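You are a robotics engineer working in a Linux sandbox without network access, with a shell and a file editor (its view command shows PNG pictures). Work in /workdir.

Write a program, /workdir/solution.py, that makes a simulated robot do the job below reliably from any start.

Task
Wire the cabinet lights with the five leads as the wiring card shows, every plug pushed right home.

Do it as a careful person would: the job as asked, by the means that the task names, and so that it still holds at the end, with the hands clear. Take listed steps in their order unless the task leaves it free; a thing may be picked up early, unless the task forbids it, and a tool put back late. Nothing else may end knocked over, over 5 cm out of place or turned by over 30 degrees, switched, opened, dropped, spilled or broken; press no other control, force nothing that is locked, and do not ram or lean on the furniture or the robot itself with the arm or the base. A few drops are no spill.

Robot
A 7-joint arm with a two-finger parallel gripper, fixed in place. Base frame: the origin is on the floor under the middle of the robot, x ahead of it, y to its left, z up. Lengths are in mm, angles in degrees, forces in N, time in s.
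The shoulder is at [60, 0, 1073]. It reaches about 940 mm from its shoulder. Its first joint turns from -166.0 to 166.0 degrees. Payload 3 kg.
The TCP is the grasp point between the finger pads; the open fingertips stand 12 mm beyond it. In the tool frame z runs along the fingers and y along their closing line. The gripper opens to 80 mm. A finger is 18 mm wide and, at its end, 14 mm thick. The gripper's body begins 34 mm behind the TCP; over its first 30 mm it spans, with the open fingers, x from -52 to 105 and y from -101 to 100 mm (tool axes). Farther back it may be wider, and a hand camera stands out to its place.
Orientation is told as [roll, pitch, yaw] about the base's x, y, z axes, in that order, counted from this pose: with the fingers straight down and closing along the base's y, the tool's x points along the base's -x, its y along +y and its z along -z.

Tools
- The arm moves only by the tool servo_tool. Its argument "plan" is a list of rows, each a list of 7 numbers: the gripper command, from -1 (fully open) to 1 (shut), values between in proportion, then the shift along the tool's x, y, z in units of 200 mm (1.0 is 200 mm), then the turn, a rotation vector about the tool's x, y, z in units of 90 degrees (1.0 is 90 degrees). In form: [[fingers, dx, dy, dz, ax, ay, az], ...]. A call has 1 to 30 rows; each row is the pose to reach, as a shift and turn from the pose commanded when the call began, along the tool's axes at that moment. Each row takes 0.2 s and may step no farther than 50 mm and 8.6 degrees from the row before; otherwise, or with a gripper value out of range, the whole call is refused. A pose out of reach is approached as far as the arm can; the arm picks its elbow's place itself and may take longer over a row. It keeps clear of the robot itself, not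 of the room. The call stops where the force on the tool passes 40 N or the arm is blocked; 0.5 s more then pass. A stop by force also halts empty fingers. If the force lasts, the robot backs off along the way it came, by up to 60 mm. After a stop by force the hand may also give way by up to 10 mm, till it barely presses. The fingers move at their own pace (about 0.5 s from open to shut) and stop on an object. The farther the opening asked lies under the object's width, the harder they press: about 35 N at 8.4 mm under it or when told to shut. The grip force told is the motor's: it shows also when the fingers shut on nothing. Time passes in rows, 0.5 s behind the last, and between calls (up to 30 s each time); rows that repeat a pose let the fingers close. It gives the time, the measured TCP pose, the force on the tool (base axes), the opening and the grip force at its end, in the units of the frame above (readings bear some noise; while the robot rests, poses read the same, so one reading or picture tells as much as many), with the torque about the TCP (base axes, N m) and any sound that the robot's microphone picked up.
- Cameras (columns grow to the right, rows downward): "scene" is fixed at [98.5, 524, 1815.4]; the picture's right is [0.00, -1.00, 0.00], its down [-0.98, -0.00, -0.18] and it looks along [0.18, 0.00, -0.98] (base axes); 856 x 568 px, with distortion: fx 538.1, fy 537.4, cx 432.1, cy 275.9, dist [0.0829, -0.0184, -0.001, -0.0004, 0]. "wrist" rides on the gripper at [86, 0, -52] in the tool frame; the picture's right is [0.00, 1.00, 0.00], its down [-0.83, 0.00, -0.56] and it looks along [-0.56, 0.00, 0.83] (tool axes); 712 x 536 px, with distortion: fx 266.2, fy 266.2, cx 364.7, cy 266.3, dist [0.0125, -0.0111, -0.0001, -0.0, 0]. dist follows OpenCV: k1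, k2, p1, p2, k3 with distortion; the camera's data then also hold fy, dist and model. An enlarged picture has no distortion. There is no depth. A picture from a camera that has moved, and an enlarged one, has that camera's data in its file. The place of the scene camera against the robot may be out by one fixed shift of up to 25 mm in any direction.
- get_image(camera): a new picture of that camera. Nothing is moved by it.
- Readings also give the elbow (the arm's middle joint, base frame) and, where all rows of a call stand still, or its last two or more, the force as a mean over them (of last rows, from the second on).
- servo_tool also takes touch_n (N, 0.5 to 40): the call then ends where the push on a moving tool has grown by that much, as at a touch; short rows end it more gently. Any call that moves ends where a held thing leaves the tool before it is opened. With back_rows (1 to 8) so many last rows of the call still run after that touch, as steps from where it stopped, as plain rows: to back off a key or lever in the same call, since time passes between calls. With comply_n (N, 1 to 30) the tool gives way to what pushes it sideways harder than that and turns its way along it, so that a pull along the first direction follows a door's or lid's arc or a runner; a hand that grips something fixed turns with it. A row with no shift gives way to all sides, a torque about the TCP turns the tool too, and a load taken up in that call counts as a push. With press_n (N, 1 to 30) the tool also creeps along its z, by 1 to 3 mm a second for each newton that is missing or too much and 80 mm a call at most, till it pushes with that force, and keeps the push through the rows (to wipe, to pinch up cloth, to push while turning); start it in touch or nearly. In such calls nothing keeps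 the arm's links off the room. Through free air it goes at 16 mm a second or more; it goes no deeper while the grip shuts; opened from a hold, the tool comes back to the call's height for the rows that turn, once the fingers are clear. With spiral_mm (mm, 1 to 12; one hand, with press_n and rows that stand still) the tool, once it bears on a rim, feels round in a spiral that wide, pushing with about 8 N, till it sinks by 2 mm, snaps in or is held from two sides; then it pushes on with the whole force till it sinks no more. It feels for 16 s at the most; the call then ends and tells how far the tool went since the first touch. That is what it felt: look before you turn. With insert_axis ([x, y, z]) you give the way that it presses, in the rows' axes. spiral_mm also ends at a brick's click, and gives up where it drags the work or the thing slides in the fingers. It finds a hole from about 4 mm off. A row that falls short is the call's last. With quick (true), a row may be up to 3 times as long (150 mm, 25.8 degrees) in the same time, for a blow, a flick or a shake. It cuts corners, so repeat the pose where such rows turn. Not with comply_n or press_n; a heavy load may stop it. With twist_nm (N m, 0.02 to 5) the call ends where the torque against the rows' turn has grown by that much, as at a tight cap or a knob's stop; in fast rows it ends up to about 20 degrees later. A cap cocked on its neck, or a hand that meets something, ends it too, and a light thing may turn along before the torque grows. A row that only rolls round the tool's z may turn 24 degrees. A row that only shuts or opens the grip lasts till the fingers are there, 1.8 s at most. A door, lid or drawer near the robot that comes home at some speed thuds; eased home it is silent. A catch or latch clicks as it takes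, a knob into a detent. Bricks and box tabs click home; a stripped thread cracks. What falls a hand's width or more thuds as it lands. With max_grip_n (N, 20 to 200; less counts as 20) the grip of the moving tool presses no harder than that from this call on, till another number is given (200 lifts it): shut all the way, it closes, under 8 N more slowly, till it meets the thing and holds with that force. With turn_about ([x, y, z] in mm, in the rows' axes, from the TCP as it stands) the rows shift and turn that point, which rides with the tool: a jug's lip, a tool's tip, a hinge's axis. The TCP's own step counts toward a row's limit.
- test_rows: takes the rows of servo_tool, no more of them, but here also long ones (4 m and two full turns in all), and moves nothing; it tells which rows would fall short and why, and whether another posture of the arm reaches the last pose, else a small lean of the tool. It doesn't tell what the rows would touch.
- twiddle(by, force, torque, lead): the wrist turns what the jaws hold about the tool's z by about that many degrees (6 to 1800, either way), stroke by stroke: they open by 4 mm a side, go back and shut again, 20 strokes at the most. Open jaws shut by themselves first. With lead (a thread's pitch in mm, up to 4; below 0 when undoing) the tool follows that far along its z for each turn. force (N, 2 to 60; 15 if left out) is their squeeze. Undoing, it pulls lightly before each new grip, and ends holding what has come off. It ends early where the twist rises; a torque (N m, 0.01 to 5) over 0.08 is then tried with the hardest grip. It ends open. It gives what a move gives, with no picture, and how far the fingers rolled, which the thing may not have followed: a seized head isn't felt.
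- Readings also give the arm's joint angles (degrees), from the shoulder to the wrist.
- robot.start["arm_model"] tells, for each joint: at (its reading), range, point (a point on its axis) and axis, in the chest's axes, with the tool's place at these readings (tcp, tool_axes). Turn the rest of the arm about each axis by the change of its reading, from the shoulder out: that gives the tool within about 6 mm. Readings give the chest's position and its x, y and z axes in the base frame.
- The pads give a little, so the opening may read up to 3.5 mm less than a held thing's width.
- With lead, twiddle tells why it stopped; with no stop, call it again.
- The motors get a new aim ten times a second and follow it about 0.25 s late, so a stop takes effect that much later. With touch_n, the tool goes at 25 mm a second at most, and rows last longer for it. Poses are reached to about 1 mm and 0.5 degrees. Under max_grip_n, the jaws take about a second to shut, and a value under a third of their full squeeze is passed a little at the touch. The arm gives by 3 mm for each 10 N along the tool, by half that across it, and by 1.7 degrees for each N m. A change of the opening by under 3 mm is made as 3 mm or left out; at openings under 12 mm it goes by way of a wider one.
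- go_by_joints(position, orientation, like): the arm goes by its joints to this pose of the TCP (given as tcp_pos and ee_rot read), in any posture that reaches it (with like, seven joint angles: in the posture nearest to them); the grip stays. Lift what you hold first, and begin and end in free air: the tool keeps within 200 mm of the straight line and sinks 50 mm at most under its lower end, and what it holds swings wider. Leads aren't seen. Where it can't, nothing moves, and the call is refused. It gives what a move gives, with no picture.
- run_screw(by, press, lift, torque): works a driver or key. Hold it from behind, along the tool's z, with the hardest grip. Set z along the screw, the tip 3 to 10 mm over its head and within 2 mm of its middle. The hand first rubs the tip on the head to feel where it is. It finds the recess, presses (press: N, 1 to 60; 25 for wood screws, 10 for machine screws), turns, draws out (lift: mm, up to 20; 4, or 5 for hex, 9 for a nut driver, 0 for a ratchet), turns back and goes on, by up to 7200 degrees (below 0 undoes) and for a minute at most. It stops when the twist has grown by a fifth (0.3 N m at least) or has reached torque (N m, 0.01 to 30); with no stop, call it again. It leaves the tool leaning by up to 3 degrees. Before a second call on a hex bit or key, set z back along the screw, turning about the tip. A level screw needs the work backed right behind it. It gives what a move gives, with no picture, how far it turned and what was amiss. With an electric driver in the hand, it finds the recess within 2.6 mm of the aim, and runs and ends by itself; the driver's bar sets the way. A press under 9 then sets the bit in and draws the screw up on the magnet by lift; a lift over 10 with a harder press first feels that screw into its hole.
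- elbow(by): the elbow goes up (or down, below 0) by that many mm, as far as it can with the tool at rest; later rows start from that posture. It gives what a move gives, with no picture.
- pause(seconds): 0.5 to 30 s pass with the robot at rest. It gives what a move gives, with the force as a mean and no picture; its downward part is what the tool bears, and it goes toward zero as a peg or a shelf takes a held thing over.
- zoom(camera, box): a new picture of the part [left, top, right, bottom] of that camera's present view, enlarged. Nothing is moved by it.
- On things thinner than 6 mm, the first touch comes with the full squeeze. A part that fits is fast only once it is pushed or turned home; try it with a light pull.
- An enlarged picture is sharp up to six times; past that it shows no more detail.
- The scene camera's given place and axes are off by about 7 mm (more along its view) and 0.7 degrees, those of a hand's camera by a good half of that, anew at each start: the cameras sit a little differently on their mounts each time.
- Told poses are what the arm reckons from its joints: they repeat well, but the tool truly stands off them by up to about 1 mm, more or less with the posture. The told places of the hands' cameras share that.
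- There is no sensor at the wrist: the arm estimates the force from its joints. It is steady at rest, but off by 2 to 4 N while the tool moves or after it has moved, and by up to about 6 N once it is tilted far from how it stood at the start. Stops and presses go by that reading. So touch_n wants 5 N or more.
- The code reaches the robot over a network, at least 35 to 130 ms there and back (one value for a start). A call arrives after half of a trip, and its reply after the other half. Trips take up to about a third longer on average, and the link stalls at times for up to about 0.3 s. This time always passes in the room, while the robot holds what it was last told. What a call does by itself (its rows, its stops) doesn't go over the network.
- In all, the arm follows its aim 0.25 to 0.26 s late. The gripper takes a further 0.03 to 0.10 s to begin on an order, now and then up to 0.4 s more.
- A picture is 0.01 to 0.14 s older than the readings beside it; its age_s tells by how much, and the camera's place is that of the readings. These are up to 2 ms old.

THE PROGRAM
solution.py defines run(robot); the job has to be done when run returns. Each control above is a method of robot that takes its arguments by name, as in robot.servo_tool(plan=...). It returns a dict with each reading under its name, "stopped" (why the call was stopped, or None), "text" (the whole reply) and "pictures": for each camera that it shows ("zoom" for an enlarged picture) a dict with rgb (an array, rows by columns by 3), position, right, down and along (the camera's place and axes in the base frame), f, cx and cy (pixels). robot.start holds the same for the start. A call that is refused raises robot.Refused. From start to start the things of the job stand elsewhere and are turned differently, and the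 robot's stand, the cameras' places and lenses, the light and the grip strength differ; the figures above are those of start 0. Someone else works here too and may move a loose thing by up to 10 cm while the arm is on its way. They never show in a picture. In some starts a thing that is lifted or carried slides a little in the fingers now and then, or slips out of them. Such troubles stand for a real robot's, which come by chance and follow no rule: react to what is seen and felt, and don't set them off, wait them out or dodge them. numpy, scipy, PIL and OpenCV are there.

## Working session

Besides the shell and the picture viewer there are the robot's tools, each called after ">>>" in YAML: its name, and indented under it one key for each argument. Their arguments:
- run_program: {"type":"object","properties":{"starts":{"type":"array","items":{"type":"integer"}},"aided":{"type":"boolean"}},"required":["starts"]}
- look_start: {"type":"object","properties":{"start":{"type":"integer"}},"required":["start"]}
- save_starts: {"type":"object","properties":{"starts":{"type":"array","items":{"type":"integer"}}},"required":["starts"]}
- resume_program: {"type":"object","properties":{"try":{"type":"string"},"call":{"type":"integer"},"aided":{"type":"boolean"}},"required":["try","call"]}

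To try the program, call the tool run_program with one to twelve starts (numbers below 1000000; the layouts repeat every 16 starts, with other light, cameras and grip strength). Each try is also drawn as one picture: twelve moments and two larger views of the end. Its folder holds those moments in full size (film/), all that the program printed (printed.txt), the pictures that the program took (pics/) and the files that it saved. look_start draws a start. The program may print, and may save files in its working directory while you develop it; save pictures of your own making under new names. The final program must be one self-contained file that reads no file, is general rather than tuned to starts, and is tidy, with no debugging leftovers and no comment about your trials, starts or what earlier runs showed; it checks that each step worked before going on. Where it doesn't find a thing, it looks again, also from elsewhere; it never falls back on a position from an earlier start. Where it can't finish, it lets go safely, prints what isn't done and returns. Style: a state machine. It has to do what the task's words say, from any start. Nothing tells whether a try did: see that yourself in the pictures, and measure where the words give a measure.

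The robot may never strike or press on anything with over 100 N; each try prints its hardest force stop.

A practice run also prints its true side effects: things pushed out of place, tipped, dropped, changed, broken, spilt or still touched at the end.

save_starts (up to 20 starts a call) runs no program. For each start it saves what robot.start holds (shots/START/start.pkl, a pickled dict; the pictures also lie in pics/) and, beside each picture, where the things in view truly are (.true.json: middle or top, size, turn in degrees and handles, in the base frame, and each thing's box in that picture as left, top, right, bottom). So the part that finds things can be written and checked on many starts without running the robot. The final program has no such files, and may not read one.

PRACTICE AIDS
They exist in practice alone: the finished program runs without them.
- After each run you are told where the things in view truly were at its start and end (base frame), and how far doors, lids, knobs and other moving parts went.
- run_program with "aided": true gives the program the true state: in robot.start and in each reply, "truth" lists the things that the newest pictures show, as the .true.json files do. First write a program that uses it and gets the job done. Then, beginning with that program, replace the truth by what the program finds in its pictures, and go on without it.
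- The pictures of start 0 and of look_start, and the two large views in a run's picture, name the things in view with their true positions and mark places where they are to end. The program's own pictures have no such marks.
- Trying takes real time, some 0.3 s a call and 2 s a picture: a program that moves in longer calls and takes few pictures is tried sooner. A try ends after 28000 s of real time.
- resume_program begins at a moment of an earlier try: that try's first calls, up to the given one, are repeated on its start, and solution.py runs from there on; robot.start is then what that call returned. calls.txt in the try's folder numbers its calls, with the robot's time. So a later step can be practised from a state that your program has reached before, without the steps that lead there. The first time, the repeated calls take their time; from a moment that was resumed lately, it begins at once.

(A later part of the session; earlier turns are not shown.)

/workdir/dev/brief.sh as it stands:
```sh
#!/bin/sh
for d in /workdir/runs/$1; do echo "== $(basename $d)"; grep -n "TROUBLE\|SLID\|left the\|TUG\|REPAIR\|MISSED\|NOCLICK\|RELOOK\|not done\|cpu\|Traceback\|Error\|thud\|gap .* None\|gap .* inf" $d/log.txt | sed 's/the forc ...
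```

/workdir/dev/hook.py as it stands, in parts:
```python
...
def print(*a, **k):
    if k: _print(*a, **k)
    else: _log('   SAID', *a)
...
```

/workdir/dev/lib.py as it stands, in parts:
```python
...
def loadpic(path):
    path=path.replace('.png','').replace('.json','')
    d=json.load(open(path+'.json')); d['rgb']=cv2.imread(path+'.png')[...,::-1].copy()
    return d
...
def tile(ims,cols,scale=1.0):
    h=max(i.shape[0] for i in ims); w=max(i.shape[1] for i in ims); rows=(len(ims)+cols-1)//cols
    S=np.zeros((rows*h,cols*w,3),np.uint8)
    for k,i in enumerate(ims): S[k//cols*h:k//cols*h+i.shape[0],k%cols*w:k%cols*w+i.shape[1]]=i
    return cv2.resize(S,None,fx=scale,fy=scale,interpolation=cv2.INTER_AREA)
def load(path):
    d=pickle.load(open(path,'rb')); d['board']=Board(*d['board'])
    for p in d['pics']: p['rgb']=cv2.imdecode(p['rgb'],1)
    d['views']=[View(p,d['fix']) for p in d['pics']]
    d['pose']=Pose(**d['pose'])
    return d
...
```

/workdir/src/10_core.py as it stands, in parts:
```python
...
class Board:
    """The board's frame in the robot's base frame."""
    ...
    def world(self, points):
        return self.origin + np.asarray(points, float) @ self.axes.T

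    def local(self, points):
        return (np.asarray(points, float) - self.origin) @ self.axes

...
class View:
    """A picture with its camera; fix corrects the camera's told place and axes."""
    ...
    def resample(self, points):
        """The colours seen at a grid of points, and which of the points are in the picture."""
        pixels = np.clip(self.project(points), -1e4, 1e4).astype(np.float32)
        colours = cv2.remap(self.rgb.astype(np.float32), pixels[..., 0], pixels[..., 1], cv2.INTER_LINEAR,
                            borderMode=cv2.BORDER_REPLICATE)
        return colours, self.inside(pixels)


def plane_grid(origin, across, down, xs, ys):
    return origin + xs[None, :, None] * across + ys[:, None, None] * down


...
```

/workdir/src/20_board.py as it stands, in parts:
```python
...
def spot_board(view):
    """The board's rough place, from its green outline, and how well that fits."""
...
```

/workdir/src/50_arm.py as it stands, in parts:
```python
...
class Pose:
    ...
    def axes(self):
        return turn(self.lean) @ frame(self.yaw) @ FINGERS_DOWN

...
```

>>> run_program:
  starts: [1008,2002,3011,4004,5013,6006,7015,8008,9005,10014]

```text
start 1008: the program ran to its end; ended at 453 s after 259 calls; force stops 0; side effects: none; picture: runs/013_start1008/film.png
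truly, at the start (base frame, mm): red lead middle [67.0, 750.0, 743.0]; red plug middle [135.0, 739.0, 747.0], turned -124.0 degrees; red plug middle [103.0, 691.0, 747.0], turned -124.0 degrees; blue lead middle [169.0, 633.0, 743.0]; blue plug middle [238.0, 624.0, 747.0], turned -122.0 degrees; blue plug middle [207.0, 575.0, 747.0], turned -122.0 degrees; white lead middle [270.0, 565.0, 743.0]; white plug middle [344.0, 541.0, 747.0], turned -108.0 degrees; white plug middle [327.0, 486.0, 747.0], turned -108.0 degrees; white lead middle [353.0, 415.0, 743.0]; white plug middle [394.0, 327.0, 747.0], turned -164.0 degrees; white plug middle [338.0, 311.0, 747.0], turned -164.0 degrees; white lead middle [630.0, 201.0, 743.0]; white plug middle [703.0, 130.0, 747.0], turned -151.0 degrees; white plug middle [653.0, 102.0, 747.0], turned -151.0 degrees
truly, at the end (base frame, mm): red lead middle [247.0, 608.0, 769.0]; red plug middle [263.0, 680.0, 773.0], turned -45.0 degrees; red plug middle [319.0, 623.0, 774.0], turned -45.0 degrees; blue lead middle [329.0, 525.0, 769.0]; blue plug middle [348.0, 595.0, 773.0], turned -45.0 degrees; blue plug middle [399.0, 544.0, 773.0], turned -45.0 degrees; white lead middle [411.0, 417.0, 756.0]; white plug middle [426.0, 517.0, 773.0], turned -45.0 degrees; white plug middle [535.0, 408.0, 773.0], turned -45.0 degrees; white lead middle [461.0, 365.0, 756.0]; white plug middle [453.0, 490.0, 773.0], turned -45.0 degrees; white plug middle [591.0, 351.0, 773.0], turned -46.0 degrees; white lead middle [512.0, 327.0, 760.0]; white plug middle [480.0, 462.0, 772.0], turned -44.0 degrees; white plug middle [648.0, 295.0, 773.0], turned -45.0 degrees
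seated 10 surveys 11 recover 0 real 756

start 2002: the program ran to its end; ended at 505 s after 280 calls; force stops 0; side effects: none; picture: runs/013_start2002/film.png
truly, at the start (base frame, mm): red lead middle [80.0, 776.0, 743.0]; red plug middle [143.0, 748.0, 747.0], turned -139.0 degrees; red plug middle [100.0, 710.0, 747.0], turned -138.0 degrees; blue lead middle [212.0, 679.0, 743.0]; blue plug middle [262.0, 630.0, 747.0], turned -159.0 degrees; blue plug middle [208.0, 609.0, 747.0], turned -159.0 degrees; white lead middle [270.0, 567.0, 743.0]; white plug middle [363.0, 537.0, 747.0], turned -120.0 degrees; white plug middle [334.0, 487.0, 747.0], turned -120.0 degrees; white lead middle [367.0, 337.0, 743.0]; white plug middle [462.0, 299.0, 747.0], turned -128.0 degrees; white plug middle [426.0, 254.0, 747.0], turned -128.0 degrees; white lead middle [601.0, 293.0, 743.0]; white plug middle [658.0, 207.0, 747.0], turned -164.0 degrees; white plug middle [602.0, 192.0, 747.0], turned -164.0 degrees
truly, at the end (base frame, mm): red lead middle [247.0, 608.0, 769.0]; red plug middle [263.0, 680.0, 773.0], turned -45.0 degrees; red plug middle [319.0, 623.0, 773.0], turned -45.0 degrees; blue lead middle [212.0, 679.0, 743.0]; blue plug middle [262.0, 630.0, 747.0], turned -159.0 degrees; blue plug middle [208.0, 609.0, 747.0], turned -159.0 degrees; white lead middle [464.0, 361.0, 759.0]; white plug middle [453.0, 490.0, 773.0], turned -45.0 degrees; white plug middle [592.0, 351.0, 773.0], turned -45.0 degrees; white lead middle [416.0, 399.0, 756.0]; white plug middle [426.0, 517.0, 773.0], turned -45.0 degrees; white plug middle [535.0, 408.0, 773.0], turned -45.0 degrees; white lead middle [512.0, 327.0, 760.0]; white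 plug middle [480.0, 463.0, 773.0], turned -44.0 degrees; white plug middle [648.0, 295.0, 773.0], turned -45.0 degrees
seated 8 surveys 17 recover 4 real 798

start 3011: the program ran to its end; ended at 456 s after 253 calls; force stops 0; side effects: none; picture: runs/013_start3011/film.png
truly, at the start (base frame, mm): red lead middle [72.0, 519.0, 743.0]; red plug middle [140.0, 506.0, 747.0], turned -126.0 degrees; red plug middle [107.0, 458.0, 747.0], turned -125.0 degrees; blue lead middle [193.0, 546.0, 743.0]; blue plug middle [253.0, 511.0, 747.0], turned -145.0 degrees; blue plug middle [205.0, 478.0, 747.0], turned -145.0 degrees; white lead middle [308.0, 437.0, 743.0]; white plug middle [393.0, 379.0, 747.0], turned -141.0 degrees; white plug middle [348.0, 343.0, 747.0], turned -141.0 degrees; white lead middle [482.0, 320.0, 743.0]; white plug middle [554.0, 248.0, 747.0], turned -152.0 degrees; white plug middle [503.0, 221.0, 747.0], turned -152.0 degrees; white lead middle [680.0, 77.0, 743.0]; white plug middle [780.0, 95.0, 747.0], turned -97.0 degrees; white plug middle [773.0, 37.0, 747.0], turned -97.0 degrees
truly, at the end (base frame, mm): red lead middle [283.0, 502.0, 769.0]; red plug middle [298.0, 574.0, 773.0], turned -45.0 degrees; red plug middle [355.0, 517.0, 774.0], turned -45.0 degrees; blue lead middle [364.0, 419.0, 769.0]; blue plug middle [383.0, 489.0, 773.0], turned -45.0 degrees; blue plug middle [435.0, 437.0, 774.0], turned -45.0 degrees; white lead middle [450.0, 296.0, 756.0]; white plug middle [462.0, 411.0, 773.0], turned -45.0 degrees; white plug middle [570.0, 302.0, 773.0], turned -45.0 degrees; white lead middle [498.0, 256.0, 756.0]; white plug middle [488.0, 384.0, 773.0], turned -45.0 degrees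; white plug middle [627.0, 245.0, 773.0], turned -45.0 degrees; white lead middle [549.0, 221.0, 759.0]; white plug middle [515.0, 357.0, 773.0], turned -45.0 degrees; white plug middle [684.0, 188.0, 773.0], turned -45.0 degrees
seated 10 surveys 11 recover 0 real 762

start 4004: the program ran to its end; ended at 465 s after 253 calls; force stops 0; side effects: none; picture: runs/013_start4004/film.png
truly, at the start (base frame, mm): red lead middle [38.0, 768.0, 743.0]; red plug middle [105.0, 751.0, 747.0], turned -129.0 degrees; red plug middle [69.0, 706.0, 747.0], turned -129.0 degrees; blue lead middle [204.0, 566.0, 743.0]; blue plug middle [273.0, 569.0, 747.0], turned -112.0 degrees; blue plug middle [252.0, 515.0, 747.0], turned -112.0 degrees; white lead middle [326.0, 593.0, 743.0]; white plug middle [403.0, 525.0, 747.0], turned -148.0 degrees; white plug middle [354.0, 495.0, 747.0], turned -148.0 degrees; white lead middle [341.0, 387.0, 743.0]; white plug middle [443.0, 389.0, 747.0], turned -105.0 degrees; white plug middle [428.0, 333.0, 747.0], turned -105.0 degrees; white lead middle [721.0, 312.0, 743.0]; white plug middle [822.0, 292.0, 747.0], turned -155.0 degrees; white plug middle [769.0, 268.0, 747.0], turned -155.0 degrees
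truly, at the end (base frame, mm): red lead middle [248.0, 679.0, 768.0]; red plug middle [263.0, 751.0, 773.0], turned -45.0 degrees; red plug middle [319.0, 694.0, 773.0], turned -45.0 degrees; blue lead middle [329.0, 596.0, 767.0]; blue plug middle [348.0, 666.0, 773.0], turned -45.0 degrees; blue plug middle [399.0, 614.0, 773.0], turned -46.0 degrees; white lead middle [415.0, 472.0, 757.0]; white plug middle [426.0, 587.0, 773.0], turned -45.0 degrees; white plug middle [535.0, 478.0, 773.0], turned -45.0 degrees; white lead middle [513.0, 398.0, 756.0]; white plug middle [480.0, 533.0, 773.0], turned -44.0 degrees; white plug middle [648.0, 365.0, 773.0], turned -46.0 degrees; white lead middle [491.0, 450.0, 769.0]; white plug middle [453.0, 560.0, 773.0], turned -45.0 degrees; white plug middle [591.0, 422.0, 773.0], turned -46.0 degrees
seated 10 surveys 11 recover 0 real 793

start 5013: the program ran to its end; ended at 461 s after 266 calls; force stops 0; side effects: none; picture: runs/013_start5013/film.png
truly, at the start (base frame, mm): red lead middle [92.0, 773.0, 743.0]; red plug middle [160.0, 759.0, 747.0], turned -126.0 degrees; red plug middle [126.0, 712.0, 747.0], turned -126.0 degrees; blue lead middle [182.0, 570.0, 743.0]; blue plug middle [250.0, 556.0, 747.0], turned -127.0 degrees; blue plug middle [215.0, 509.0, 747.0], turned -127.0 degrees; white lead middle [283.0, 633.0, 743.0]; white plug middle [381.0, 605.0, 747.0], turned -123.0 degrees; white plug middle [349.0, 556.0, 747.0], turned -123.0 degrees; white lead middle [364.0, 393.0, 743.0]; white plug middle [465.0, 411.0, 747.0], turned -96.0 degrees; white plug middle [458.0, 354.0, 747.0], turned -96.0 degrees; white lead middle [716.0, 286.0, 743.0]; white plug middle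 [799.0, 218.0, 747.0], turned -168.0 degrees; white plug middle [742.0, 206.0, 747.0], turned -168.0 degrees
truly, at the end (base frame, mm): red lead middle [283.0, 644.0, 767.0]; red plug middle [298.0, 715.0, 773.0], turned -45.0 degrees; red plug middle [355.0, 659.0, 773.0], turned -45.0 degrees; blue lead middle [377.0, 565.0, 768.0]; blue plug middle [383.0, 631.0, 773.0], turned -45.0 degrees; blue plug middle [435.0, 579.0, 773.0], turned -45.0 degrees; white lead middle [452.0, 434.0, 757.0]; white plug middle [462.0, 552.0, 773.0], turned -45.0 degrees; white plug middle [570.0, 443.0, 773.0], turned -45.0 degrees; white lead middle [499.0, 397.0, 756.0]; white plug middle [488.0, 525.0, 773.0], turned -45.0 degrees; white plug middle [627.0, 387.0, 773.0], turned -45.0 degrees; white lead middle [553.0, 362.0, 759.0]; white plug middle [515.0, 498.0, 773.0], turned -45.0 degrees; white plug middle [684.0, 330.0, 773.0], turned -45.0 degrees
seated 10 surveys 11 recover 0 real 790

start 6006: the program ran to its end; ended at 439 s after 255 calls; force stops 0; side effects: none; picture: runs/013_start6006/film.png
truly, at the start (base frame, mm): red lead middle [117.0, 645.0, 743.0]; red plug middle [186.0, 645.0, 747.0], turned -115.0 degrees; red plug middle [162.0, 592.0, 747.0], turned -115.0 degrees; blue lead middle [253.0, 490.0, 743.0]; blue plug middle [319.0, 467.0, 747.0], turned -135.0 degrees; blue plug middle [278.0, 425.0, 747.0], turned -135.0 degrees; white lead middle [359.0, 483.0, 743.0]; white plug middle [435.0, 414.0, 747.0], turned -149.0 degrees; white plug middle [385.0, 384.0, 747.0], turned -149.0 degrees; white lead middle [385.0, 320.0, 743.0]; white plug middle [485.0, 303.0, 747.0], turned -117.0 degrees; white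 plug middle [459.0, 251.0, 747.0], turned -117.0 degrees; white lead middle [612.0, 90.0, 743.0]; white plug middle [710.0, 62.0, 747.0], turned -123.0 degrees; white plug middle [679.0, 13.0, 747.0], turned -123.0 degrees; wiring card middle [733.0, 629.0, 873.0], turned -49.0 degrees
truly, at the end (base frame, mm): red lead middle [318.0, 538.0, 768.0]; red plug middle [334.0, 609.0, 773.0], turned -45.0 degrees; red plug middle [390.0, 553.0, 773.0], turned -45.0 degrees; blue lead middle [400.0, 455.0, 766.0]; blue plug middle [418.0, 524.0, 772.0], turned -45.0 degrees; blue plug middle [470.0, 473.0, 773.0], turned -45.0 degrees; white lead middle [485.0, 331.0, 756.0]; white plug middle [497.0, 446.0, 773.0], turned -45.0 degrees; white plug middle [606.0, 337.0, 773.0], turned -45.0 degrees; white lead middle [534.0, 291.0, 756.0]; white plug middle [524.0, 419.0, 773.0], turned -45.0 degrees; white plug middle [662.0, 281.0, 773.0], turned -45.0 degrees; white lead middle [583.0, 257.0, 760.0]; white plug middle [551.0, 392.0, 773.0], turned -45.0 degrees; white plug middle [719.0, 224.0, 773.0], turned -45.0 degrees
seated 10 surveys 11 recover 0 real 766

start 7015: the program ran to its end; ended at 57 s after 19 calls; force stops 0; side effects: none; picture: runs/013_start7015/film.png
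truly, at the start (base frame, mm): red lead middle [59.0, 559.0, 743.0]; red plug middle [128.0, 552.0, 747.0], turned -121.0 degrees; red plug middle [98.0, 502.0, 747.0], turned -121.0 degrees; blue lead middle [153.0, 376.0, 743.0]; blue plug middle [220.0, 358.0, 747.0], turned -130.0 degrees; blue plug middle [183.0, 313.0, 747.0], turned -130.0 degrees; white lead middle [305.0, 460.0, 743.0]; white plug middle [374.0, 381.0, 747.0], turned -161.0 degrees; white plug middle [319.0, 362.0, 747.0], turned -161.0 degrees; white lead middle [435.0, 248.0, 743.0]; white plug middle [503.0, 172.0, 747.0], turned -155.0 degrees; white plug middle [450.0, 147.0, 747.0], turned -155.0 degrees; white lead middle [476.0, 26.0, 743.0]; white plug middle [578.0, 32.0, 747.0], turned -103.0 degrees; white plug middle [564.0, -25.0, 747.0], turned -103.0 degrees
truly, at the end (base frame, mm): red lead middle [59.0, 559.0, 743.0]; red plug middle [128.0, 552.0, 747.0], turned -121.0 degrees; red plug middle [98.0, 502.0, 747.0], turned -121.0 degrees; blue lead middle [153.0, 376.0, 743.0]; blue plug middle [220.0, 358.0, 747.0], turned -130.0 degrees; blue plug middle [183.0, 313.0, 747.0], turned -130.0 degrees; white lead middle [305.0, 460.0, 743.0]; white plug middle [374.0, 381.0, 747.0], turned -161.0 degrees; white plug middle [319.0, 362.0, 747.0], turned -161.0 degrees; white lead middle [435.0, 248.0, 743.0]; white plug middle [503.0, 172.0, 747.0], turned -155.0 degrees; white plug middle [450.0, 147.0, 747.0], turned -155.0 degrees; white lead middle [476.0, 26.0, 743.0]; white plug middle [578.0, 32.0, 747.0], turned -103.0 degrees; white plug middle [564.0, -25.0, 747.0], turned -103.0 degrees; wiring card middle [710.0, 531.0, 873.0], turned -38.0 degrees
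seated 0 surveys 0 recover 4 real 88

start 8008: the program ran to its end; ended at 466 s after 255 calls; force stops 0; side effects: none; picture: runs/013_start8008/film.png
truly, at the start (base frame, mm): red lead middle [88.0, 662.0, 743.0]; red plug middle [151.0, 633.0, 747.0], turned -139.0 degrees; red plug middle [107.0, 595.0, 747.0], turned -139.0 degrees; blue lead middle [247.0, 479.0, 743.0]; blue plug middle [314.0, 457.0, 747.0], turned -133.0 degrees; blue plug middle [274.0, 415.0, 747.0], turned -133.0 degrees; white lead middle [335.0, 496.0, 743.0]; white plug middle [414.0, 435.0, 747.0], turned -141.0 degrees; white plug middle [369.0, 398.0, 747.0], turned -141.0 degrees; white lead middle [452.0, 283.0, 743.0]; white plug middle [554.0, 290.0, 747.0], turned -103.0 degrees; white plug middle [541.0, 233.0, 747.0], turned -103.0 degrees; white lead middle [691.0, 190.0, 743.0]; white plug middle [793.0, 197.0, 747.0], turned -103.0 degrees; white plug middle [780.0, 141.0, 747.0], turned -103.0 degrees
truly, at the end (base frame, mm): red lead middle [283.0, 573.0, 766.0]; red plug middle [298.0, 645.0, 773.0], turned -45.0 degrees; red plug middle [355.0, 588.0, 772.0], turned -45.0 degrees; blue lead middle [365.0, 490.0, 767.0]; blue plug middle [383.0, 560.0, 773.0], turned -45.0 degrees; blue plug middle [435.0, 508.0, 773.0], turned -45.0 degrees; white lead middle [448.0, 369.0, 757.0]; white plug middle [462.0, 481.0, 773.0], turned -45.0 degrees; white plug middle [570.0, 372.0, 773.0], turned -45.0 degrees; white lead middle [499.0, 326.0, 756.0]; white plug middle [488.0, 454.0, 773.0], turned -45.0 degrees; white plug middle [627.0, 316.0, 773.0], turned -45.0 degrees; white lead middle [548.0, 292.0, 760.0]; white plug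 middle [515.0, 427.0, 773.0], turned -45.0 degrees; white plug middle [683.0, 259.0, 773.0], turned -45.0 degrees
seated 10 surveys 11 recover 0 real 757

start 9005: the program ran to its end; ended at 472 s after 266 calls; force stops 0; side effects: none; picture: runs/013_start9005/film.png
truly, at the start (base frame, mm): red lead middle [203.0, 793.0, 743.0]; red plug middle [256.0, 749.0, 747.0], turned -155.0 degrees; red plug middle [204.0, 724.0, 747.0], turned -155.0 degrees; blue lead middle [288.0, 675.0, 743.0]; blue plug middle [357.0, 684.0, 747.0], turned -108.0 degrees; blue plug middle [339.0, 629.0, 747.0], turned -108.0 degrees; white lead middle [383.0, 573.0, 743.0]; white plug middle [484.0, 560.0, 747.0], turned -114.0 degrees; white plug middle [461.0, 507.0, 747.0], turned -114.0 degrees; white lead middle [545.0, 443.0, 743.0]; white plug middle [602.0, 359.0, 747.0], turned -163.0 degrees; white plug middle [547.0, 342.0, 747.0], turned -163.0 degrees; white lead middle [788.0, 285.0, 743.0]; white plug middle [888.0, 281.0, 747.0], turned -156.0 degrees; white plug middle [835.0, 257.0, 747.0], turned -156.0 degrees
truly, at the end (base frame, mm): red lead middle [354.0, 644.0, 767.0]; red plug middle [369.0, 715.0, 773.0], turned -45.0 degrees; red plug middle [425.0, 659.0, 773.0], turned -45.0 degrees; blue lead middle [436.0, 561.0, 767.0]; blue plug middle [454.0, 631.0, 773.0], turned -45.0 degrees; blue plug middle [505.0, 579.0, 773.0], turned -45.0 degrees; white lead middle [523.0, 434.0, 756.0]; white plug middle [532.0, 552.0, 773.0], turned -45.0 degrees; white plug middle [641.0, 443.0, 773.0], turned -45.0 degrees; white lead middle [569.0, 397.0, 756.0]; white plug middle [559.0, 525.0, 773.0], turned -45.0 degrees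; white plug middle [698.0, 387.0, 773.0], turned -45.0 degrees; white lead middle [634.0, 362.0, 763.0]; white plug middle [586.0, 498.0, 773.0], turned -45.0 degrees; white plug middle [754.0, 330.0, 773.0], turned -45.0 degrees
seated 10 surveys 12 recover 0 real 823

start 10014: the program ran to its end; ended at 505 s after 279 calls; force stops 0; side effects: none; picture: runs/013_start10014/film.png
truly, at the start (base frame, mm): red lead middle [65.0, 617.0, 743.0]; red plug middle [134.0, 617.0, 747.0], turned -115.0 degrees; red plug middle [109.0, 565.0, 747.0], turned -115.0 degrees; blue lead middle [182.0, 619.0, 743.0]; blue plug middle [240.0, 580.0, 747.0], turned -150.0 degrees; blue plug middle [190.0, 550.0, 747.0], turned -149.0 degrees; white lead middle [295.0, 437.0, 743.0]; white plug middle [387.0, 393.0, 747.0], turned -132.0 degrees; white plug middle [348.0, 351.0, 747.0], turned -132.0 degrees; white lead middle [434.0, 305.0, 743.0]; white plug middle [513.0, 240.0, 747.0], turned -146.0 degrees; white plug middle [465.0, 208.0, 747.0], turned -146.0 degrees; white lead middle [554.0, 239.0, 743.0]; white plug middle [588.0, 146.0, 747.0], turned -171.0 degrees; white plug middle [530.0, 137.0, 747.0], turned -171.0 degrees
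truly, at the end (base frame, mm): red lead middle [248.0, 538.0, 768.0]; red plug middle [263.0, 609.0, 773.0], turned -45.0 degrees; red plug middle [319.0, 553.0, 773.0], turned -45.0 degrees; blue lead middle [329.0, 454.0, 770.0]; blue plug middle [347.0, 524.0, 774.0], turned -45.0 degrees; blue plug middle [399.0, 473.0, 773.0], turned -45.0 degrees; white lead middle [416.0, 329.0, 756.0]; white plug middle [426.0, 446.0, 773.0], turned -45.0 degrees; white plug middle [535.0, 337.0, 773.0], turned -45.0 degrees; white lead middle [463.0, 304.0, 755.0]; white plug middle [453.0, 419.0, 773.0], turned -45.0 degrees; white plug middle [592.0, 281.0, 773.0], turned -45.0 degrees; white lead middle [521.0, 267.0, 760.0]; white plug middle [480.0, 392.0, 773.0], turned -44.0 degrees; white plug middle [648.0, 224.0, 773.0], turned -45.0 degrees
seated 10 surveys 12 recover 0 real 866
```

```bash
cd /workdir && dev/brief.sh '013_start*' 170 24; echo; cut -c1-200 runs/013_start7015/log.txt | head -30; ls runs/013_start7015 runs/013_start7015/pics | tr '\n' ' '
```

```text
== 013_start10014
10: TUG white [[495.0, -133.0, 0.0], [555.0, -133.0, -50.0]] c1.9
55: depth 1.3 False F [-0.8, 0.5, -0.3] MISSED 
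84: depth 0.7 False F [-2.9, -0.4, 1.9] MISSED 
114: depth 0.5 False F [-0.8, 0.5, 0.2] MISSED 
== 013_start1008
21: depth 1.4 False F [1.2, -2.3, 0.3] MISSED 
52: depth 0.5 False F [1.3, -2.0, 0.4] MISSED 
== 013_start2002
89: depth 0.5 False F [-2.8, 1.0, -0.1] MISSED 
128: TUG white [[281.0, -166.0, 0.0], [371.0, -196.0, 0.0]] c4.1
136: TUG white [[304.0, -181.0, 0.0], [334.0, -211.0, 0.0]] c1.6
166: TROUBLE approach Trouble('hovering: the arm fell short')
176: TROUBLE approach Trouble('hovering: the arm fell short')
186: TROUBLE approach Trouble('hovering: the arm fell short')
196: TROUBLE approach Trouble('hovering: the arm fell short')
250: SAID not done: dimmer OUT has no plug
251: SAID not done: splitter IN has no plug
== 013_start3011
== 013_start4004
89: depth 1.4 False F [0.1, 0.7, -0.2] MISSED 
== 013_start5013
67: depth 0.5 False F [0.2, -0.1, 2.4] MISSED 
118: depth 1.4 False F [1.5, -0.2, 1.0] MISSED 
207: depth 1.2 False F [-0.7, -0.0, 2.3] MISSED 
== 013_start6006
21: depth 0.7 False F [-2.6, 1.6, 1.6] MISSED 
== 013_start7015
2: TROUBLE find_board Trouble('the sockets are not in sight')
6: TROUBLE find_board Trouble('the sockets are not in sight')
10: TROUBLE find_board Trouble('the sockets are not in sight')
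14: TROUBLE find_board Trouble('the sockets are not in sight')
19: SAID not done: driver OUT has no plug
20: SAID not done: dimmer IN has no plug
21: SAID not done: dimmer OUT has no plug
22: SAID not done: splitter IN has no plug
23: SAID not done: splitter A has no plug
24: SAID not done: splitter B has no plug
25: SAID not done: splitter C has no plug
26: SAID not done: light A has no plug
27: SAID not done: light B has no plug
28: SAID not done: light C has no plug
== 013_start8008
17: held [-1.1, 0.0, 8.5] tip[-24.1, 0.0, 8.6] rot[0.0, 0.0, 0.0] s1.00 seen [-0.6, 0.3, 8.1] tip[-23.6, 0.2, 7.0] rot[0.0, -3.0, -0.0] s0.96 SLID
21: depth 0.8 False F [-0.4, 0.1, 3.2] MISSED 
== 013_start9005
57: TUG white [[556.0, -68.0, 0.0], [466.0, -188.0, 0.0]] c3.5

#0 t=0 find_board
   TROUBLE find_board Trouble('the sockets are not in sight')
   SAID find_board: the sockets are not in sight
#2 t=6 recover
#2 t=6 find_board
   TROUBLE find_board Trouble('the sockets are not in sight')
   SAID find_board: the sockets are not in sight
#7 t=20 recover
#7 t=20 find_board
   TROUBLE find_board Trouble('the sockets are not in sight')
   SAID find_board: the sockets are not in sight
#13 t=37 recover
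#13 t=37 find_board
   TROUBLE find_board Trouble('the sockets are not in sight')
   SAID find_board: the sockets are not in sight
#19 t=56 recover
#19 t=56 find_board
#19 t=56 finish
   SAID not done: driver OUT has no plug
   SAID not done: dimmer IN has no plug
   SAID not done: dimmer OUT has no plug
   SAID not done: splitter IN has no plug
   SAID not done: splitter A has no plug
   SAID not done: splitter B has no plug
   SAID not done: splitter C has no plug
   SAID not done: light A has no plug
   SAID not done: light B has no plug
   SAID not done: light C has no plug
#19 t=56 recover
runs/013_start7015: calls.txt film film.png log.txt pics printed.txt solution.py  runs/013_start7015/pics: 000_scene.json 000_scene.png 000_wrist.json 000_wrist.png 003_zoom.json 003_zoom.png 005_scene.json 005_scene.png 006_wrist.json 006_wrist.png 009_zoom.json 009_zoom.png 011_scene.json 011_scene.png 012_wrist.json 012_wrist.png 016_zoom.json 016_zoom.png 020_scene.json 020_scene.png 021_wrist.json 021_wrist.png 024_zoom.json 024_zoom.png 
```

View /workdir/runs/013_start7015/film.png

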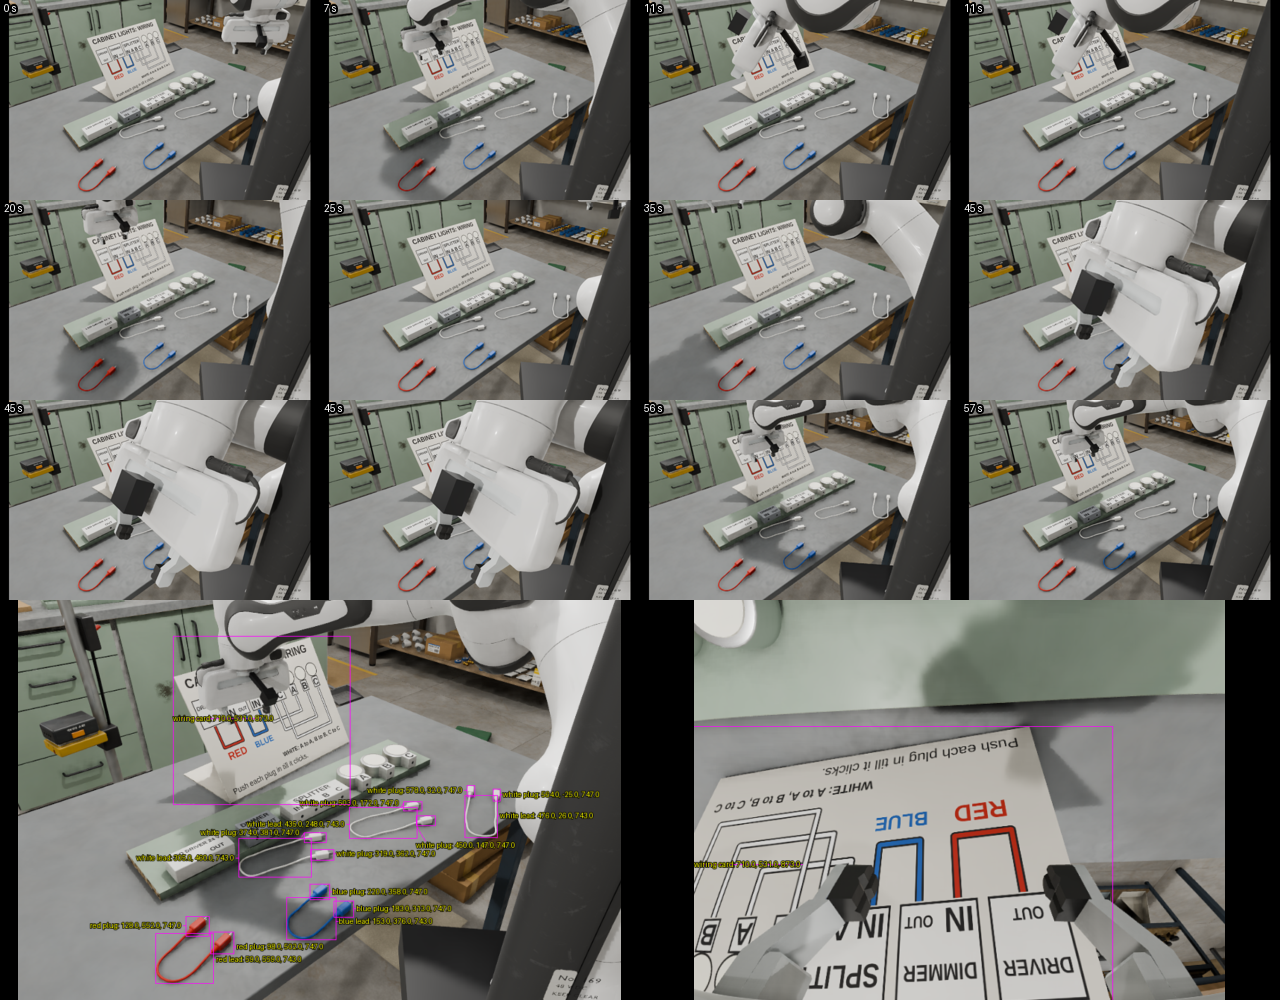

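>>> save_starts:
  starts: [7015,7031,23,39,55,71,87,103,119,135,200,201,202,203,204,205,206,207,208,209]

```text
shots/7015: start.pkl, pics/000_scene.true.json, pics/000_wrist.true.json
shots/7031: start.pkl, pics/000_scene.true.json, pics/000_wrist.true.json
shots/23: start.pkl, pics/000_scene.true.json, pics/000_wrist.true.json
shots/39: start.pkl, pics/000_scene.true.json, pics/000_wrist.true.json
shots/55: start.pkl, pics/000_scene.true.json, pics/000_wrist.true.json
shots/71: start.pkl, pics/000_scene.true.json, pics/000_wrist.true.json
shots/87: start.pkl, pics/000_scene.true.json, pics/000_wrist.true.json
shots/103: start.pkl, pics/000_scene.true.json, pics/000_wrist.true.json
shots/119: start.pkl, pics/000_scene.true.json, pics/000_wrist.true.json
shots/135: start.pkl, pics/000_scene.true.json, pics/000_wrist.true.json
shots/200: start.pkl, pics/000_scene.true.json, pics/000_wrist.true.json
shots/201: start.pkl, pics/000_scene.true.json, pics/000_wrist.true.json
shots/202: start.pkl, pics/000_scene.true.json, pics/000_wrist.true.json
shots/203: start.pkl, pics/000_scene.true.json, pics/000_wrist.true.json
shots/204: start.pkl, pics/000_scene.true.json, pics/000_wrist.true.json
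shots/205: start.pkl, pics/000_scene.true.json, pics/000_wrist.true.json
shots/206: start.pkl, pics/000_scene.true.json, pics/000_wrist.true.json
shots/207: start.pkl, pics/000_scene.true.json, pics/000_wrist.true.json
shots/208: start.pkl, pics/000_scene.true.json, pics/000_wrist.true.json
shots/209: start.pkl, pics/000_scene.true.json, pics/000_wrist.true.json
```

```bash
cd /workdir/dev && python - <<'E'
from lib import *
for n in ('000_scene','005_scene','006_wrist','011_scene','012_wrist','020_scene','021_wrist'):
    b,s=spot_board(View(loadpic('/workdir/runs/013_start7015/pics/'+n)))
    print(n,b and (b.origin.round(),b.yaw),round(s,2))
E
grep -h "board" ../runs/0*_start7/log.txt | head -3; ls ../shots | tr '\n' ' '; ls ../shots/0 ../shots/0/pics; sed -n 1,200p ../src/50_arm.py
```

```text
000_scene (array([422., 883., 773.]), 42.0) 0.37
005_scene (array([422., 883., 773.]), 42.0) 0.32
006_wrist (array([ 570., 1033.,  773.]), -3.0) 0.26
011_scene (array([422., 883., 773.]), 42.0) 0.37
012_wrist (array([1073.,  653.,  773.]), -48.0) 0.31
020_scene (array([422., 883., 773.]), 42.0) 0.37
021_wrist (array([ 64., 739., 773.]), 153.0) 0.02
#0 t=0 find_board
   board [272.3, 547.7, 773.0] 45.0 fix [-0.1, 2.0, -9.5, -0.3, 0.0, 0.1] miss 0.19
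0 1 10 103 11 119 12 13 135 14 15 16 17 18 19 2 20 200 201 202 203 204 205 206 207 208 209 21 22 23 24 25 26 27 28 29 3 30 31 35 39 4 40 45 47 5 55 6 7 7015 7031 71 8 87 9 ../shots/0:
pics
start.pkl

../shots/0/pics:
000_scene.json
000_scene.png
000_scene.true.json
000_wrist.json
000_wrist.png
000_wrist.true.json

# ------------------------------------------------------------------------------------ the arm

class Pose:
    """A pose of the hand. yaw is not wrapped, so that it also tells which way round the wrist goes.

    With no lean the fingers point down and the camera looks along the heading yaw. lean is a
    rotation vector in the base's axes.
    """

    def __init__(self, tcp, yaw, lean=(0.0, 0.0, 0.0)):
        self.tcp, self.yaw, self.lean = np.array(tcp, float), float(yaw), np.array(lean, float)

    @classmethod
    def pitched(cls, tcp, yaw, pitch):
        return cls(tcp, yaw, pitch * level(yaw + 90.0))

    @classmethod
    def from_axes(cls, tcp, axes, near_yaw):
        swing = np.cross(-UP, axes[:, 2])
        lean = unit(swing) * math.degrees(math.atan2(np.linalg.norm(swing), -axes[2, 2]))
        yaw = heading(-(turn(lean).T @ axes)[:, 0])
        return cls(tcp, near_yaw + wrap(yaw - near_yaw), lean)

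    @property
    def axes(self):
        return turn(self.lean) @ frame(self.yaw) @ FINGERS_DOWN

    def point(self, in_tool):
        return self.tcp + np.asarray(in_tool, float) @ self.axes.T

    def shifted(self, by):
        return Pose(self.tcp + by, self.yaw, self.lean)

    def placing(self, in_tool, at):
        """The pose with these axes that brings a point of the tool to a place."""
        return self.shifted(at - self.point(in_tool))

    def toward(self, other, share, pivot):
        """A pose on the way to another, on which the tool's point pivot goes straight."""
        between = Pose(self.tcp, self.yaw + share * (other.yaw - self.yaw), self.lean + share * (other.lean - self.lean))
        return between.placing(pivot, self.point(pivot) + share * (other.point(pivot) - self.point(pivot)))


def wrist_middle(place):
    """The hand's yaw at this place with the last joint in the middle of its range."""
    return heading(place - SHOULDER) + 45.0


def wrist_yaw(yaw, place):
    """The one of yaw's turns that is nearest to the middle of the last joint's range."""
    return wrist_middle(place) + wrap(yaw - wrist_middle(place))


def within_wrist(yaw, place):
    return float(np.clip(yaw, wrist_middle(place) - 163.0, wrist_middle(place) + 163.0))


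def opening(width):
    return 1.0 - width / 40.0


SHUT = 1.0


class Arm:
    """Moves by poses in the base frame, and takes the hand camera's pictures."""

    def __init__(self, robot):
        self.robot = robot
        self.reply = robot.start
        self.grip = opening(min(robot.start['gripper_width'], 80.0))
        self.aim = self.measured(wrist_yaw(robot.start['ee_rot'][2], np.array(robot.start['tcp_pos'])))
        self.heard = ''
        self.fix = None
        self.lens = dict(robot.start['pictures']['wrist'])
        camera = View(self.lens)
        self.eye_in_tool = (camera.eye - self.aim.tcp) @ self.aim.axes
        self.camera_in_tool = camera.axes @ self.aim.axes

    def measured(self, near_yaw=None):
        roll, pitch, yaw = self.reply['ee_rot']
        return Pose.from_axes(self.reply['tcp_pos'], frame(yaw, pitch, roll) @ FINGERS_DOWN,
                              self.aim.yaw if near_yaw is None else near_yaw)

    def settle(self):
        """Counts the next moves from where the hand stands, which takes out what it fell short by."""
        self.aim = self.measured()

    @property
    def width(self):
        return self.reply['gripper_width']

    @property
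    def force(self):
        return np.array(self.reply['wrist_force'], float)

    def rows(self, poses):
        axes = self.aim.axes
        return [[float(v) for v in (self.grip, *((pose.tcp - self.aim.tcp) @ axes / 200),
                                    *(turn_between(axes, pose.axes) / 90))] for pose in poses]

    def path(self, goals, step, swing, pivot):
        poses, start = [], self.aim
        for goal in goals:
            angle = abs(goal.yaw - start.yaw) + np.linalg.norm(goal.lean - start.lean)
            way = np.linalg.norm(goal.point(pivot) - start.point(pivot)) + math.radians(angle) * np.linalg.norm(pivot)
            count = max(1, math.ceil(way / step), math.ceil(angle / swing))
            poses += [start.toward(goal, k / count, pivot) for k in range(1, count + 1)]
            start = goal
        return poses

    def move(self, *goals, grip=None, step=40.0, swing=8.0, rest=0, pivot=(0.0, 0.0, 0.0), **options):
        """Goes through the poses. False if the robot stopped on the way."""
        if grip is not None:
            self.grip = grip
        poses = self.path(goals or [self.aim], step, swing, np.array(pivot))
        poses += poses[-1:] * rest
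        self.heard = ''
        while poses:
            count = 1
            while count < min(30, len(poses)) and abs(poses[count].yaw - self.aim.yaw) < 150:
                count += 1
            part, poses = poses[:count], poses[count:]
            self.reply = self.robot.servo_tool(plan=self.rows(part), **options)
            self.heard += str(self.reply.get('heard') or '')
            if self.reply['stopped']:
                here = self.measured(min(part, key=lambda pose: np.linalg.norm(pose.tcp - self.reply['tcp_pos'])).yaw)
                fine = self.path(part, 0.2 if step < 5 else 2.0, 1.0, np.zeros(3))
                self.aim = min([self.aim] + fine, key=lambda pose: self.gap(pose, here))
                return False
            self.aim = part[-1]
        return True

    @staticmethod
    def gap(a, b):
        """How far two poses are apart, a degree counted as 1.5 mm."""
        return math.hypot(np.linalg.norm(a.tcp - b.tcp), 1.5 * np.linalg.norm(turn_between(a.axes, b.axes)))

    def travel(self, *goals, **options):
        """Moves through free air and checks by the readings that the hand arrived."""
        for _ in range(2):
            went = self.move(*goals, **options)
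            here = self.measured()
            if went and self.gap(here, goals[-1]) < 2.2:
                return True
            if not went:
                return False
            self.aim, goals = here, goals[-1:]
        return self.gap(here, goals[-1]) < 4.0

    def eye_at(self, eye, yaw, pitch):
        """The hand's pose that puts its camera there."""
        return Pose.pitched(eye, wrist_yaw(yaw, eye), pitch).placing(self.eye_in_tool, eye)

    def camera(self):
        """The hand camera as it stands now, without a new picture."""
        here = self.measured()
        right, down, along = self.camera_in_tool @ here.axes.T
        return View(dict(self.lens, position=here.point(self.eye_in_tool), right=right, down=down, along=along), self.fix)

    def look(self, points):
        """An enlarged picture of the part of the hand camera's view that holds these points."""
        rows, cols = self.lens['rgb'].shape[:2]
        pixels = np.clip(self.camera().project(points), 0, [cols, rows])
        low, high = pixels.min(0), pixels.max(0)
        half = np.minimum(np.maximum((high - low) / 2, [cols / 12, rows / 12]), [cols / 2, rows / 2])
        middle = np.clip((low + high) / 2, half, [cols, rows] - half)
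        box = [int(round(v)) for v in (*(middle - half), *(middle + half))]
        picture = self.robot.zoom(camera='wrist', box=box)['pictures']['zoom']
        # The camera is placed by the hand's own reading, so that seeing and moving share one frame.
        eye = self.measured().tcp + View(picture).axes.T @ self.camera_in_tool @ self.eye_in_tool
        return View(dict(picture, position=eye), self.fix)
```

>>> save_starts:
  starts: [310,411,512,613,714,815,916,1017,1118,1219,1320,1421,1522,1623,1724,1825,1926,2027,2128,2229]

```text
shots/310: start.pkl, pics/000_scene.true.json, pics/000_wrist.true.json
shots/411: start.pkl, pics/000_scene.true.json, pics/000_wrist.true.json
shots/512: start.pkl, pics/000_scene.true.json, pics/000_wrist.true.json
shots/613: start.pkl, pics/000_scene.true.json, pics/000_wrist.true.json
shots/714: start.pkl, pics/000_scene.true.json, pics/000_wrist.true.json
shots/815: start.pkl, pics/000_scene.true.json, pics/000_wrist.true.json
shots/916: start.pkl, pics/000_scene.true.json, pics/000_wrist.true.json
shots/1017: start.pkl, pics/000_scene.true.json, pics/000_wrist.true.json
shots/1118: start.pkl, pics/000_scene.true.json, pics/000_wrist.true.json
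shots/1219: start.pkl, pics/000_scene.true.json, pics/000_wrist.true.json
shots/1320: start.pkl, pics/000_scene.true.json, pics/000_wrist.true.json
shots/1421: start.pkl, pics/000_scene.true.json, pics/000_wrist.true.json
shots/1522: start.pkl, pics/000_scene.true.json, pics/000_wrist.true.json
shots/1623: start.pkl, pics/000_scene.true.json, pics/000_wrist.true.json
shots/1724: start.pkl, pics/000_scene.true.json, pics/000_wrist.true.json
shots/1825: start.pkl, pics/000_scene.true.json, pics/000_wrist.true.json
shots/1926: start.pkl, pics/000_scene.true.json, pics/000_wrist.true.json
shots/2027: start.pkl, pics/000_scene.true.json, pics/000_wrist.true.json
shots/2128: start.pkl, pics/000_scene.true.json, pics/000_wrist.true.json
shots/2229: start.pkl, pics/000_scene.true.json, pics/000_wrist.true.json
```

>>> save_starts:
  starts: [30310,31411,32512,33613,34714,35815,36916,37017,38118,39219,41320,41421,41522,41623,41724,41825,41926,42027,42128,42229]

```text
shots/30310: start.pkl, pics/000_scene.true.json, pics/000_wrist.true.json
shots/31411: start.pkl, pics/000_scene.true.json, pics/000_wrist.true.json
shots/32512: start.pkl, pics/000_scene.true.json, pics/000_wrist.true.json
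shots/33613: start.pkl, pics/000_scene.true.json, pics/000_wrist.true.json
shots/34714: start.pkl, pics/000_scene.true.json, pics/000_wrist.true.json
shots/35815: start.pkl, pics/000_scene.true.json, pics/000_wrist.true.json
shots/36916: start.pkl, pics/000_scene.true.json, pics/000_wrist.true.json
shots/37017: start.pkl, pics/000_scene.true.json, pics/000_wrist.true.json
shots/38118: start.pkl, pics/000_scene.true.json, pics/000_wrist.true.json
shots/39219: start.pkl, pics/000_scene.true.json, pics/000_wrist.true.json
shots/41320: start.pkl, pics/000_scene.true.json, pics/000_wrist.true.json
shots/41421: start.pkl, pics/000_scene.true.json, pics/000_wrist.true.json
shots/41522: start.pkl, pics/000_scene.true.json, pics/000_wrist.true.json
shots/41623: start.pkl, pics/000_scene.true.json, pics/000_wrist.true.json
shots/41724: start.pkl, pics/000_scene.true.json, pics/000_wrist.true.json
shots/41825: start.pkl, pics/000_scene.true.json, pics/000_wrist.true.json
shots/41926: start.pkl, pics/000_scene.true.json, pics/000_wrist.true.json
shots/42027: start.pkl, pics/000_scene.true.json, pics/000_wrist.true.json
shots/42128: start.pkl, pics/000_scene.true.json, pics/000_wrist.true.json
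shots/42229: start.pkl, pics/000_scene.true.json, pics/000_wrist.true.json
```

```bash
cd /workdir/dev && cat > boards.py <<'E'
from lib import *
import re
def truths():
    T={}
    for f in glob.glob('/workdir/runs/01[0-3]_start*/log.txt')+glob.glob('/workdir/runs/009_start*/log.txt'):
        m=re.search(r'board \[(.*?)\] (\S+) fix',open(f).read())
        if m: T[int(f.split('start')[1].split('/')[0])%16]=Board(eval('['+m.group(1)+']'),float(m.group(2)))
    return T
T=truths()
SH=sorted(int(s) for s in os.listdir('/workdir/shots'))
def start(n): return pickle.load(open(f'/workdir/shots/{n}/start.pkl','rb'))
E
python - <<'E'
from boards import *
print({k:(T[k].origin.round().tolist(),T[k].yaw) for k in sorted(T)})
bad=[];sc=[];t=time.time()
for n in SH:
    b,s=spot_board(View(start(n)['pictures']['scene'])); tb=T[n%16]
    e=np.linalg.norm(b.world([270,0,0])-tb.world([270,0,0])); sc.append((round(s,2),n,round(e),b.yaw-tb.yaw))
print(len(SH),(time.time()-t)/len(SH)); print('lowest',sorted(sc)[:14]); print('worst',sorted(sc,key=lambda x:-x[2])[:14])
E
```

```text
{0: ([273.0, 689.0, 773.0], 45.0), 1: ([271.0, 618.0, 773.0], 45.0), 2: ([271.0, 689.0, 773.0], 45.1), 3: ([308.0, 583.0, 774.0], 45.0), 4: ([272.0, 760.0, 773.0], 45.0), 5: ([308.0, 724.0, 774.0], 45.0), 6: ([342.0, 619.0, 773.0], 45.0), 7: ([272.0, 548.0, 773.0], 45.0), 8: ([308.0, 655.0, 774.0], 45.0), 9: ([308.0, 654.0, 773.0], 44.9), 10: ([378.0, 654.0, 772.0], 45.0), 11: ([238.0, 653.0, 773.0], 44.9), 12: ([271.0, 618.0, 773.0], 45.0), 13: ([378.0, 724.0, 772.0], 45.0), 14: ([272.0, 620.0, 773.0], 45.0), 15: ([272.0, 619.0, 773.0], 45.0)}
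95 2.3114679562418083
lowest [(0.3, 24, 20, 0.0), (0.36, 18, 10, -0.10000000000000142), (0.36, 21, 18, 0.0), (0.36, 135, 24, 0.0), (0.36, 34714, 22, 0.0), (0.37, 7015, 354, -3.0), (0.38, 3, 14, 0.0), (0.38, 30, 34, 0.0), (0.39, 16, 4, 0.0), (0.39, 207, 36, 0.0), (0.4, 27, 16, 0.10000000000000142), (0.4, 39, 36, 0.0), (0.4, 2229, 4, 0.0), (0.41, 200, 28, 0.0)]
worst [(0.37, 7015, 354, -3.0), (0.64, 7, 42, 0.0), (0.47, 103, 40, 0.0), (0.46, 10, 39, 0.0), (0.4, 39, 36, 0.0), (0.39, 207, 36, 0.0), (0.47, 2027, 36, 0.10000000000000142), (0.42, 14, 35, 0.0), (0.47, 19, 35, 0.0), (0.48, 41421, 35, 0.0), (0.5, 22, 34, 0.0), (0.38, 30, 34, 0.0), (0.47, 55, 33, 0.0), (0.43, 205, 33, 0.0)]
```

```bash
cd /workdir/dev && python - <<'E'
from boards import *
ims=[]
for n in (7015,24,18,21,135,34714,3,30,16,207,27,39):
    v=View(start(n)['pictures']['scene']); b=T[n%16]
    xs,ys=np.arange(-400,900,3.0),np.arange(560,-340,-3.0)
    c,seen=v.resample(plane_grid(b.world([0,0,-15]),b.axes[:,0],b.axes[:,1],xs,ys))
    im=(c*seen[...,None]).astype(np.uint8)[...,::-1].copy()
    f,s=spot_board(v)
    q=b.local(f.world([[-125,-2,0],[615,-2,0],[615,148,0],[-125,148,0]]))
    cv2.polylines(im,[np.c_[(q[:,0]+400)/3,(560-q[:,1])/3].astype(np.int32)],True,(0,0,255),1)
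    cv2.putText(im,f'{n} {s:.2f}',(3,20),0,0.6,(0,255,255),2); ims.append(im)
cv2.imwrite('a.png',tile(ims,4,0.85))
E
```

```text
(no output)
```

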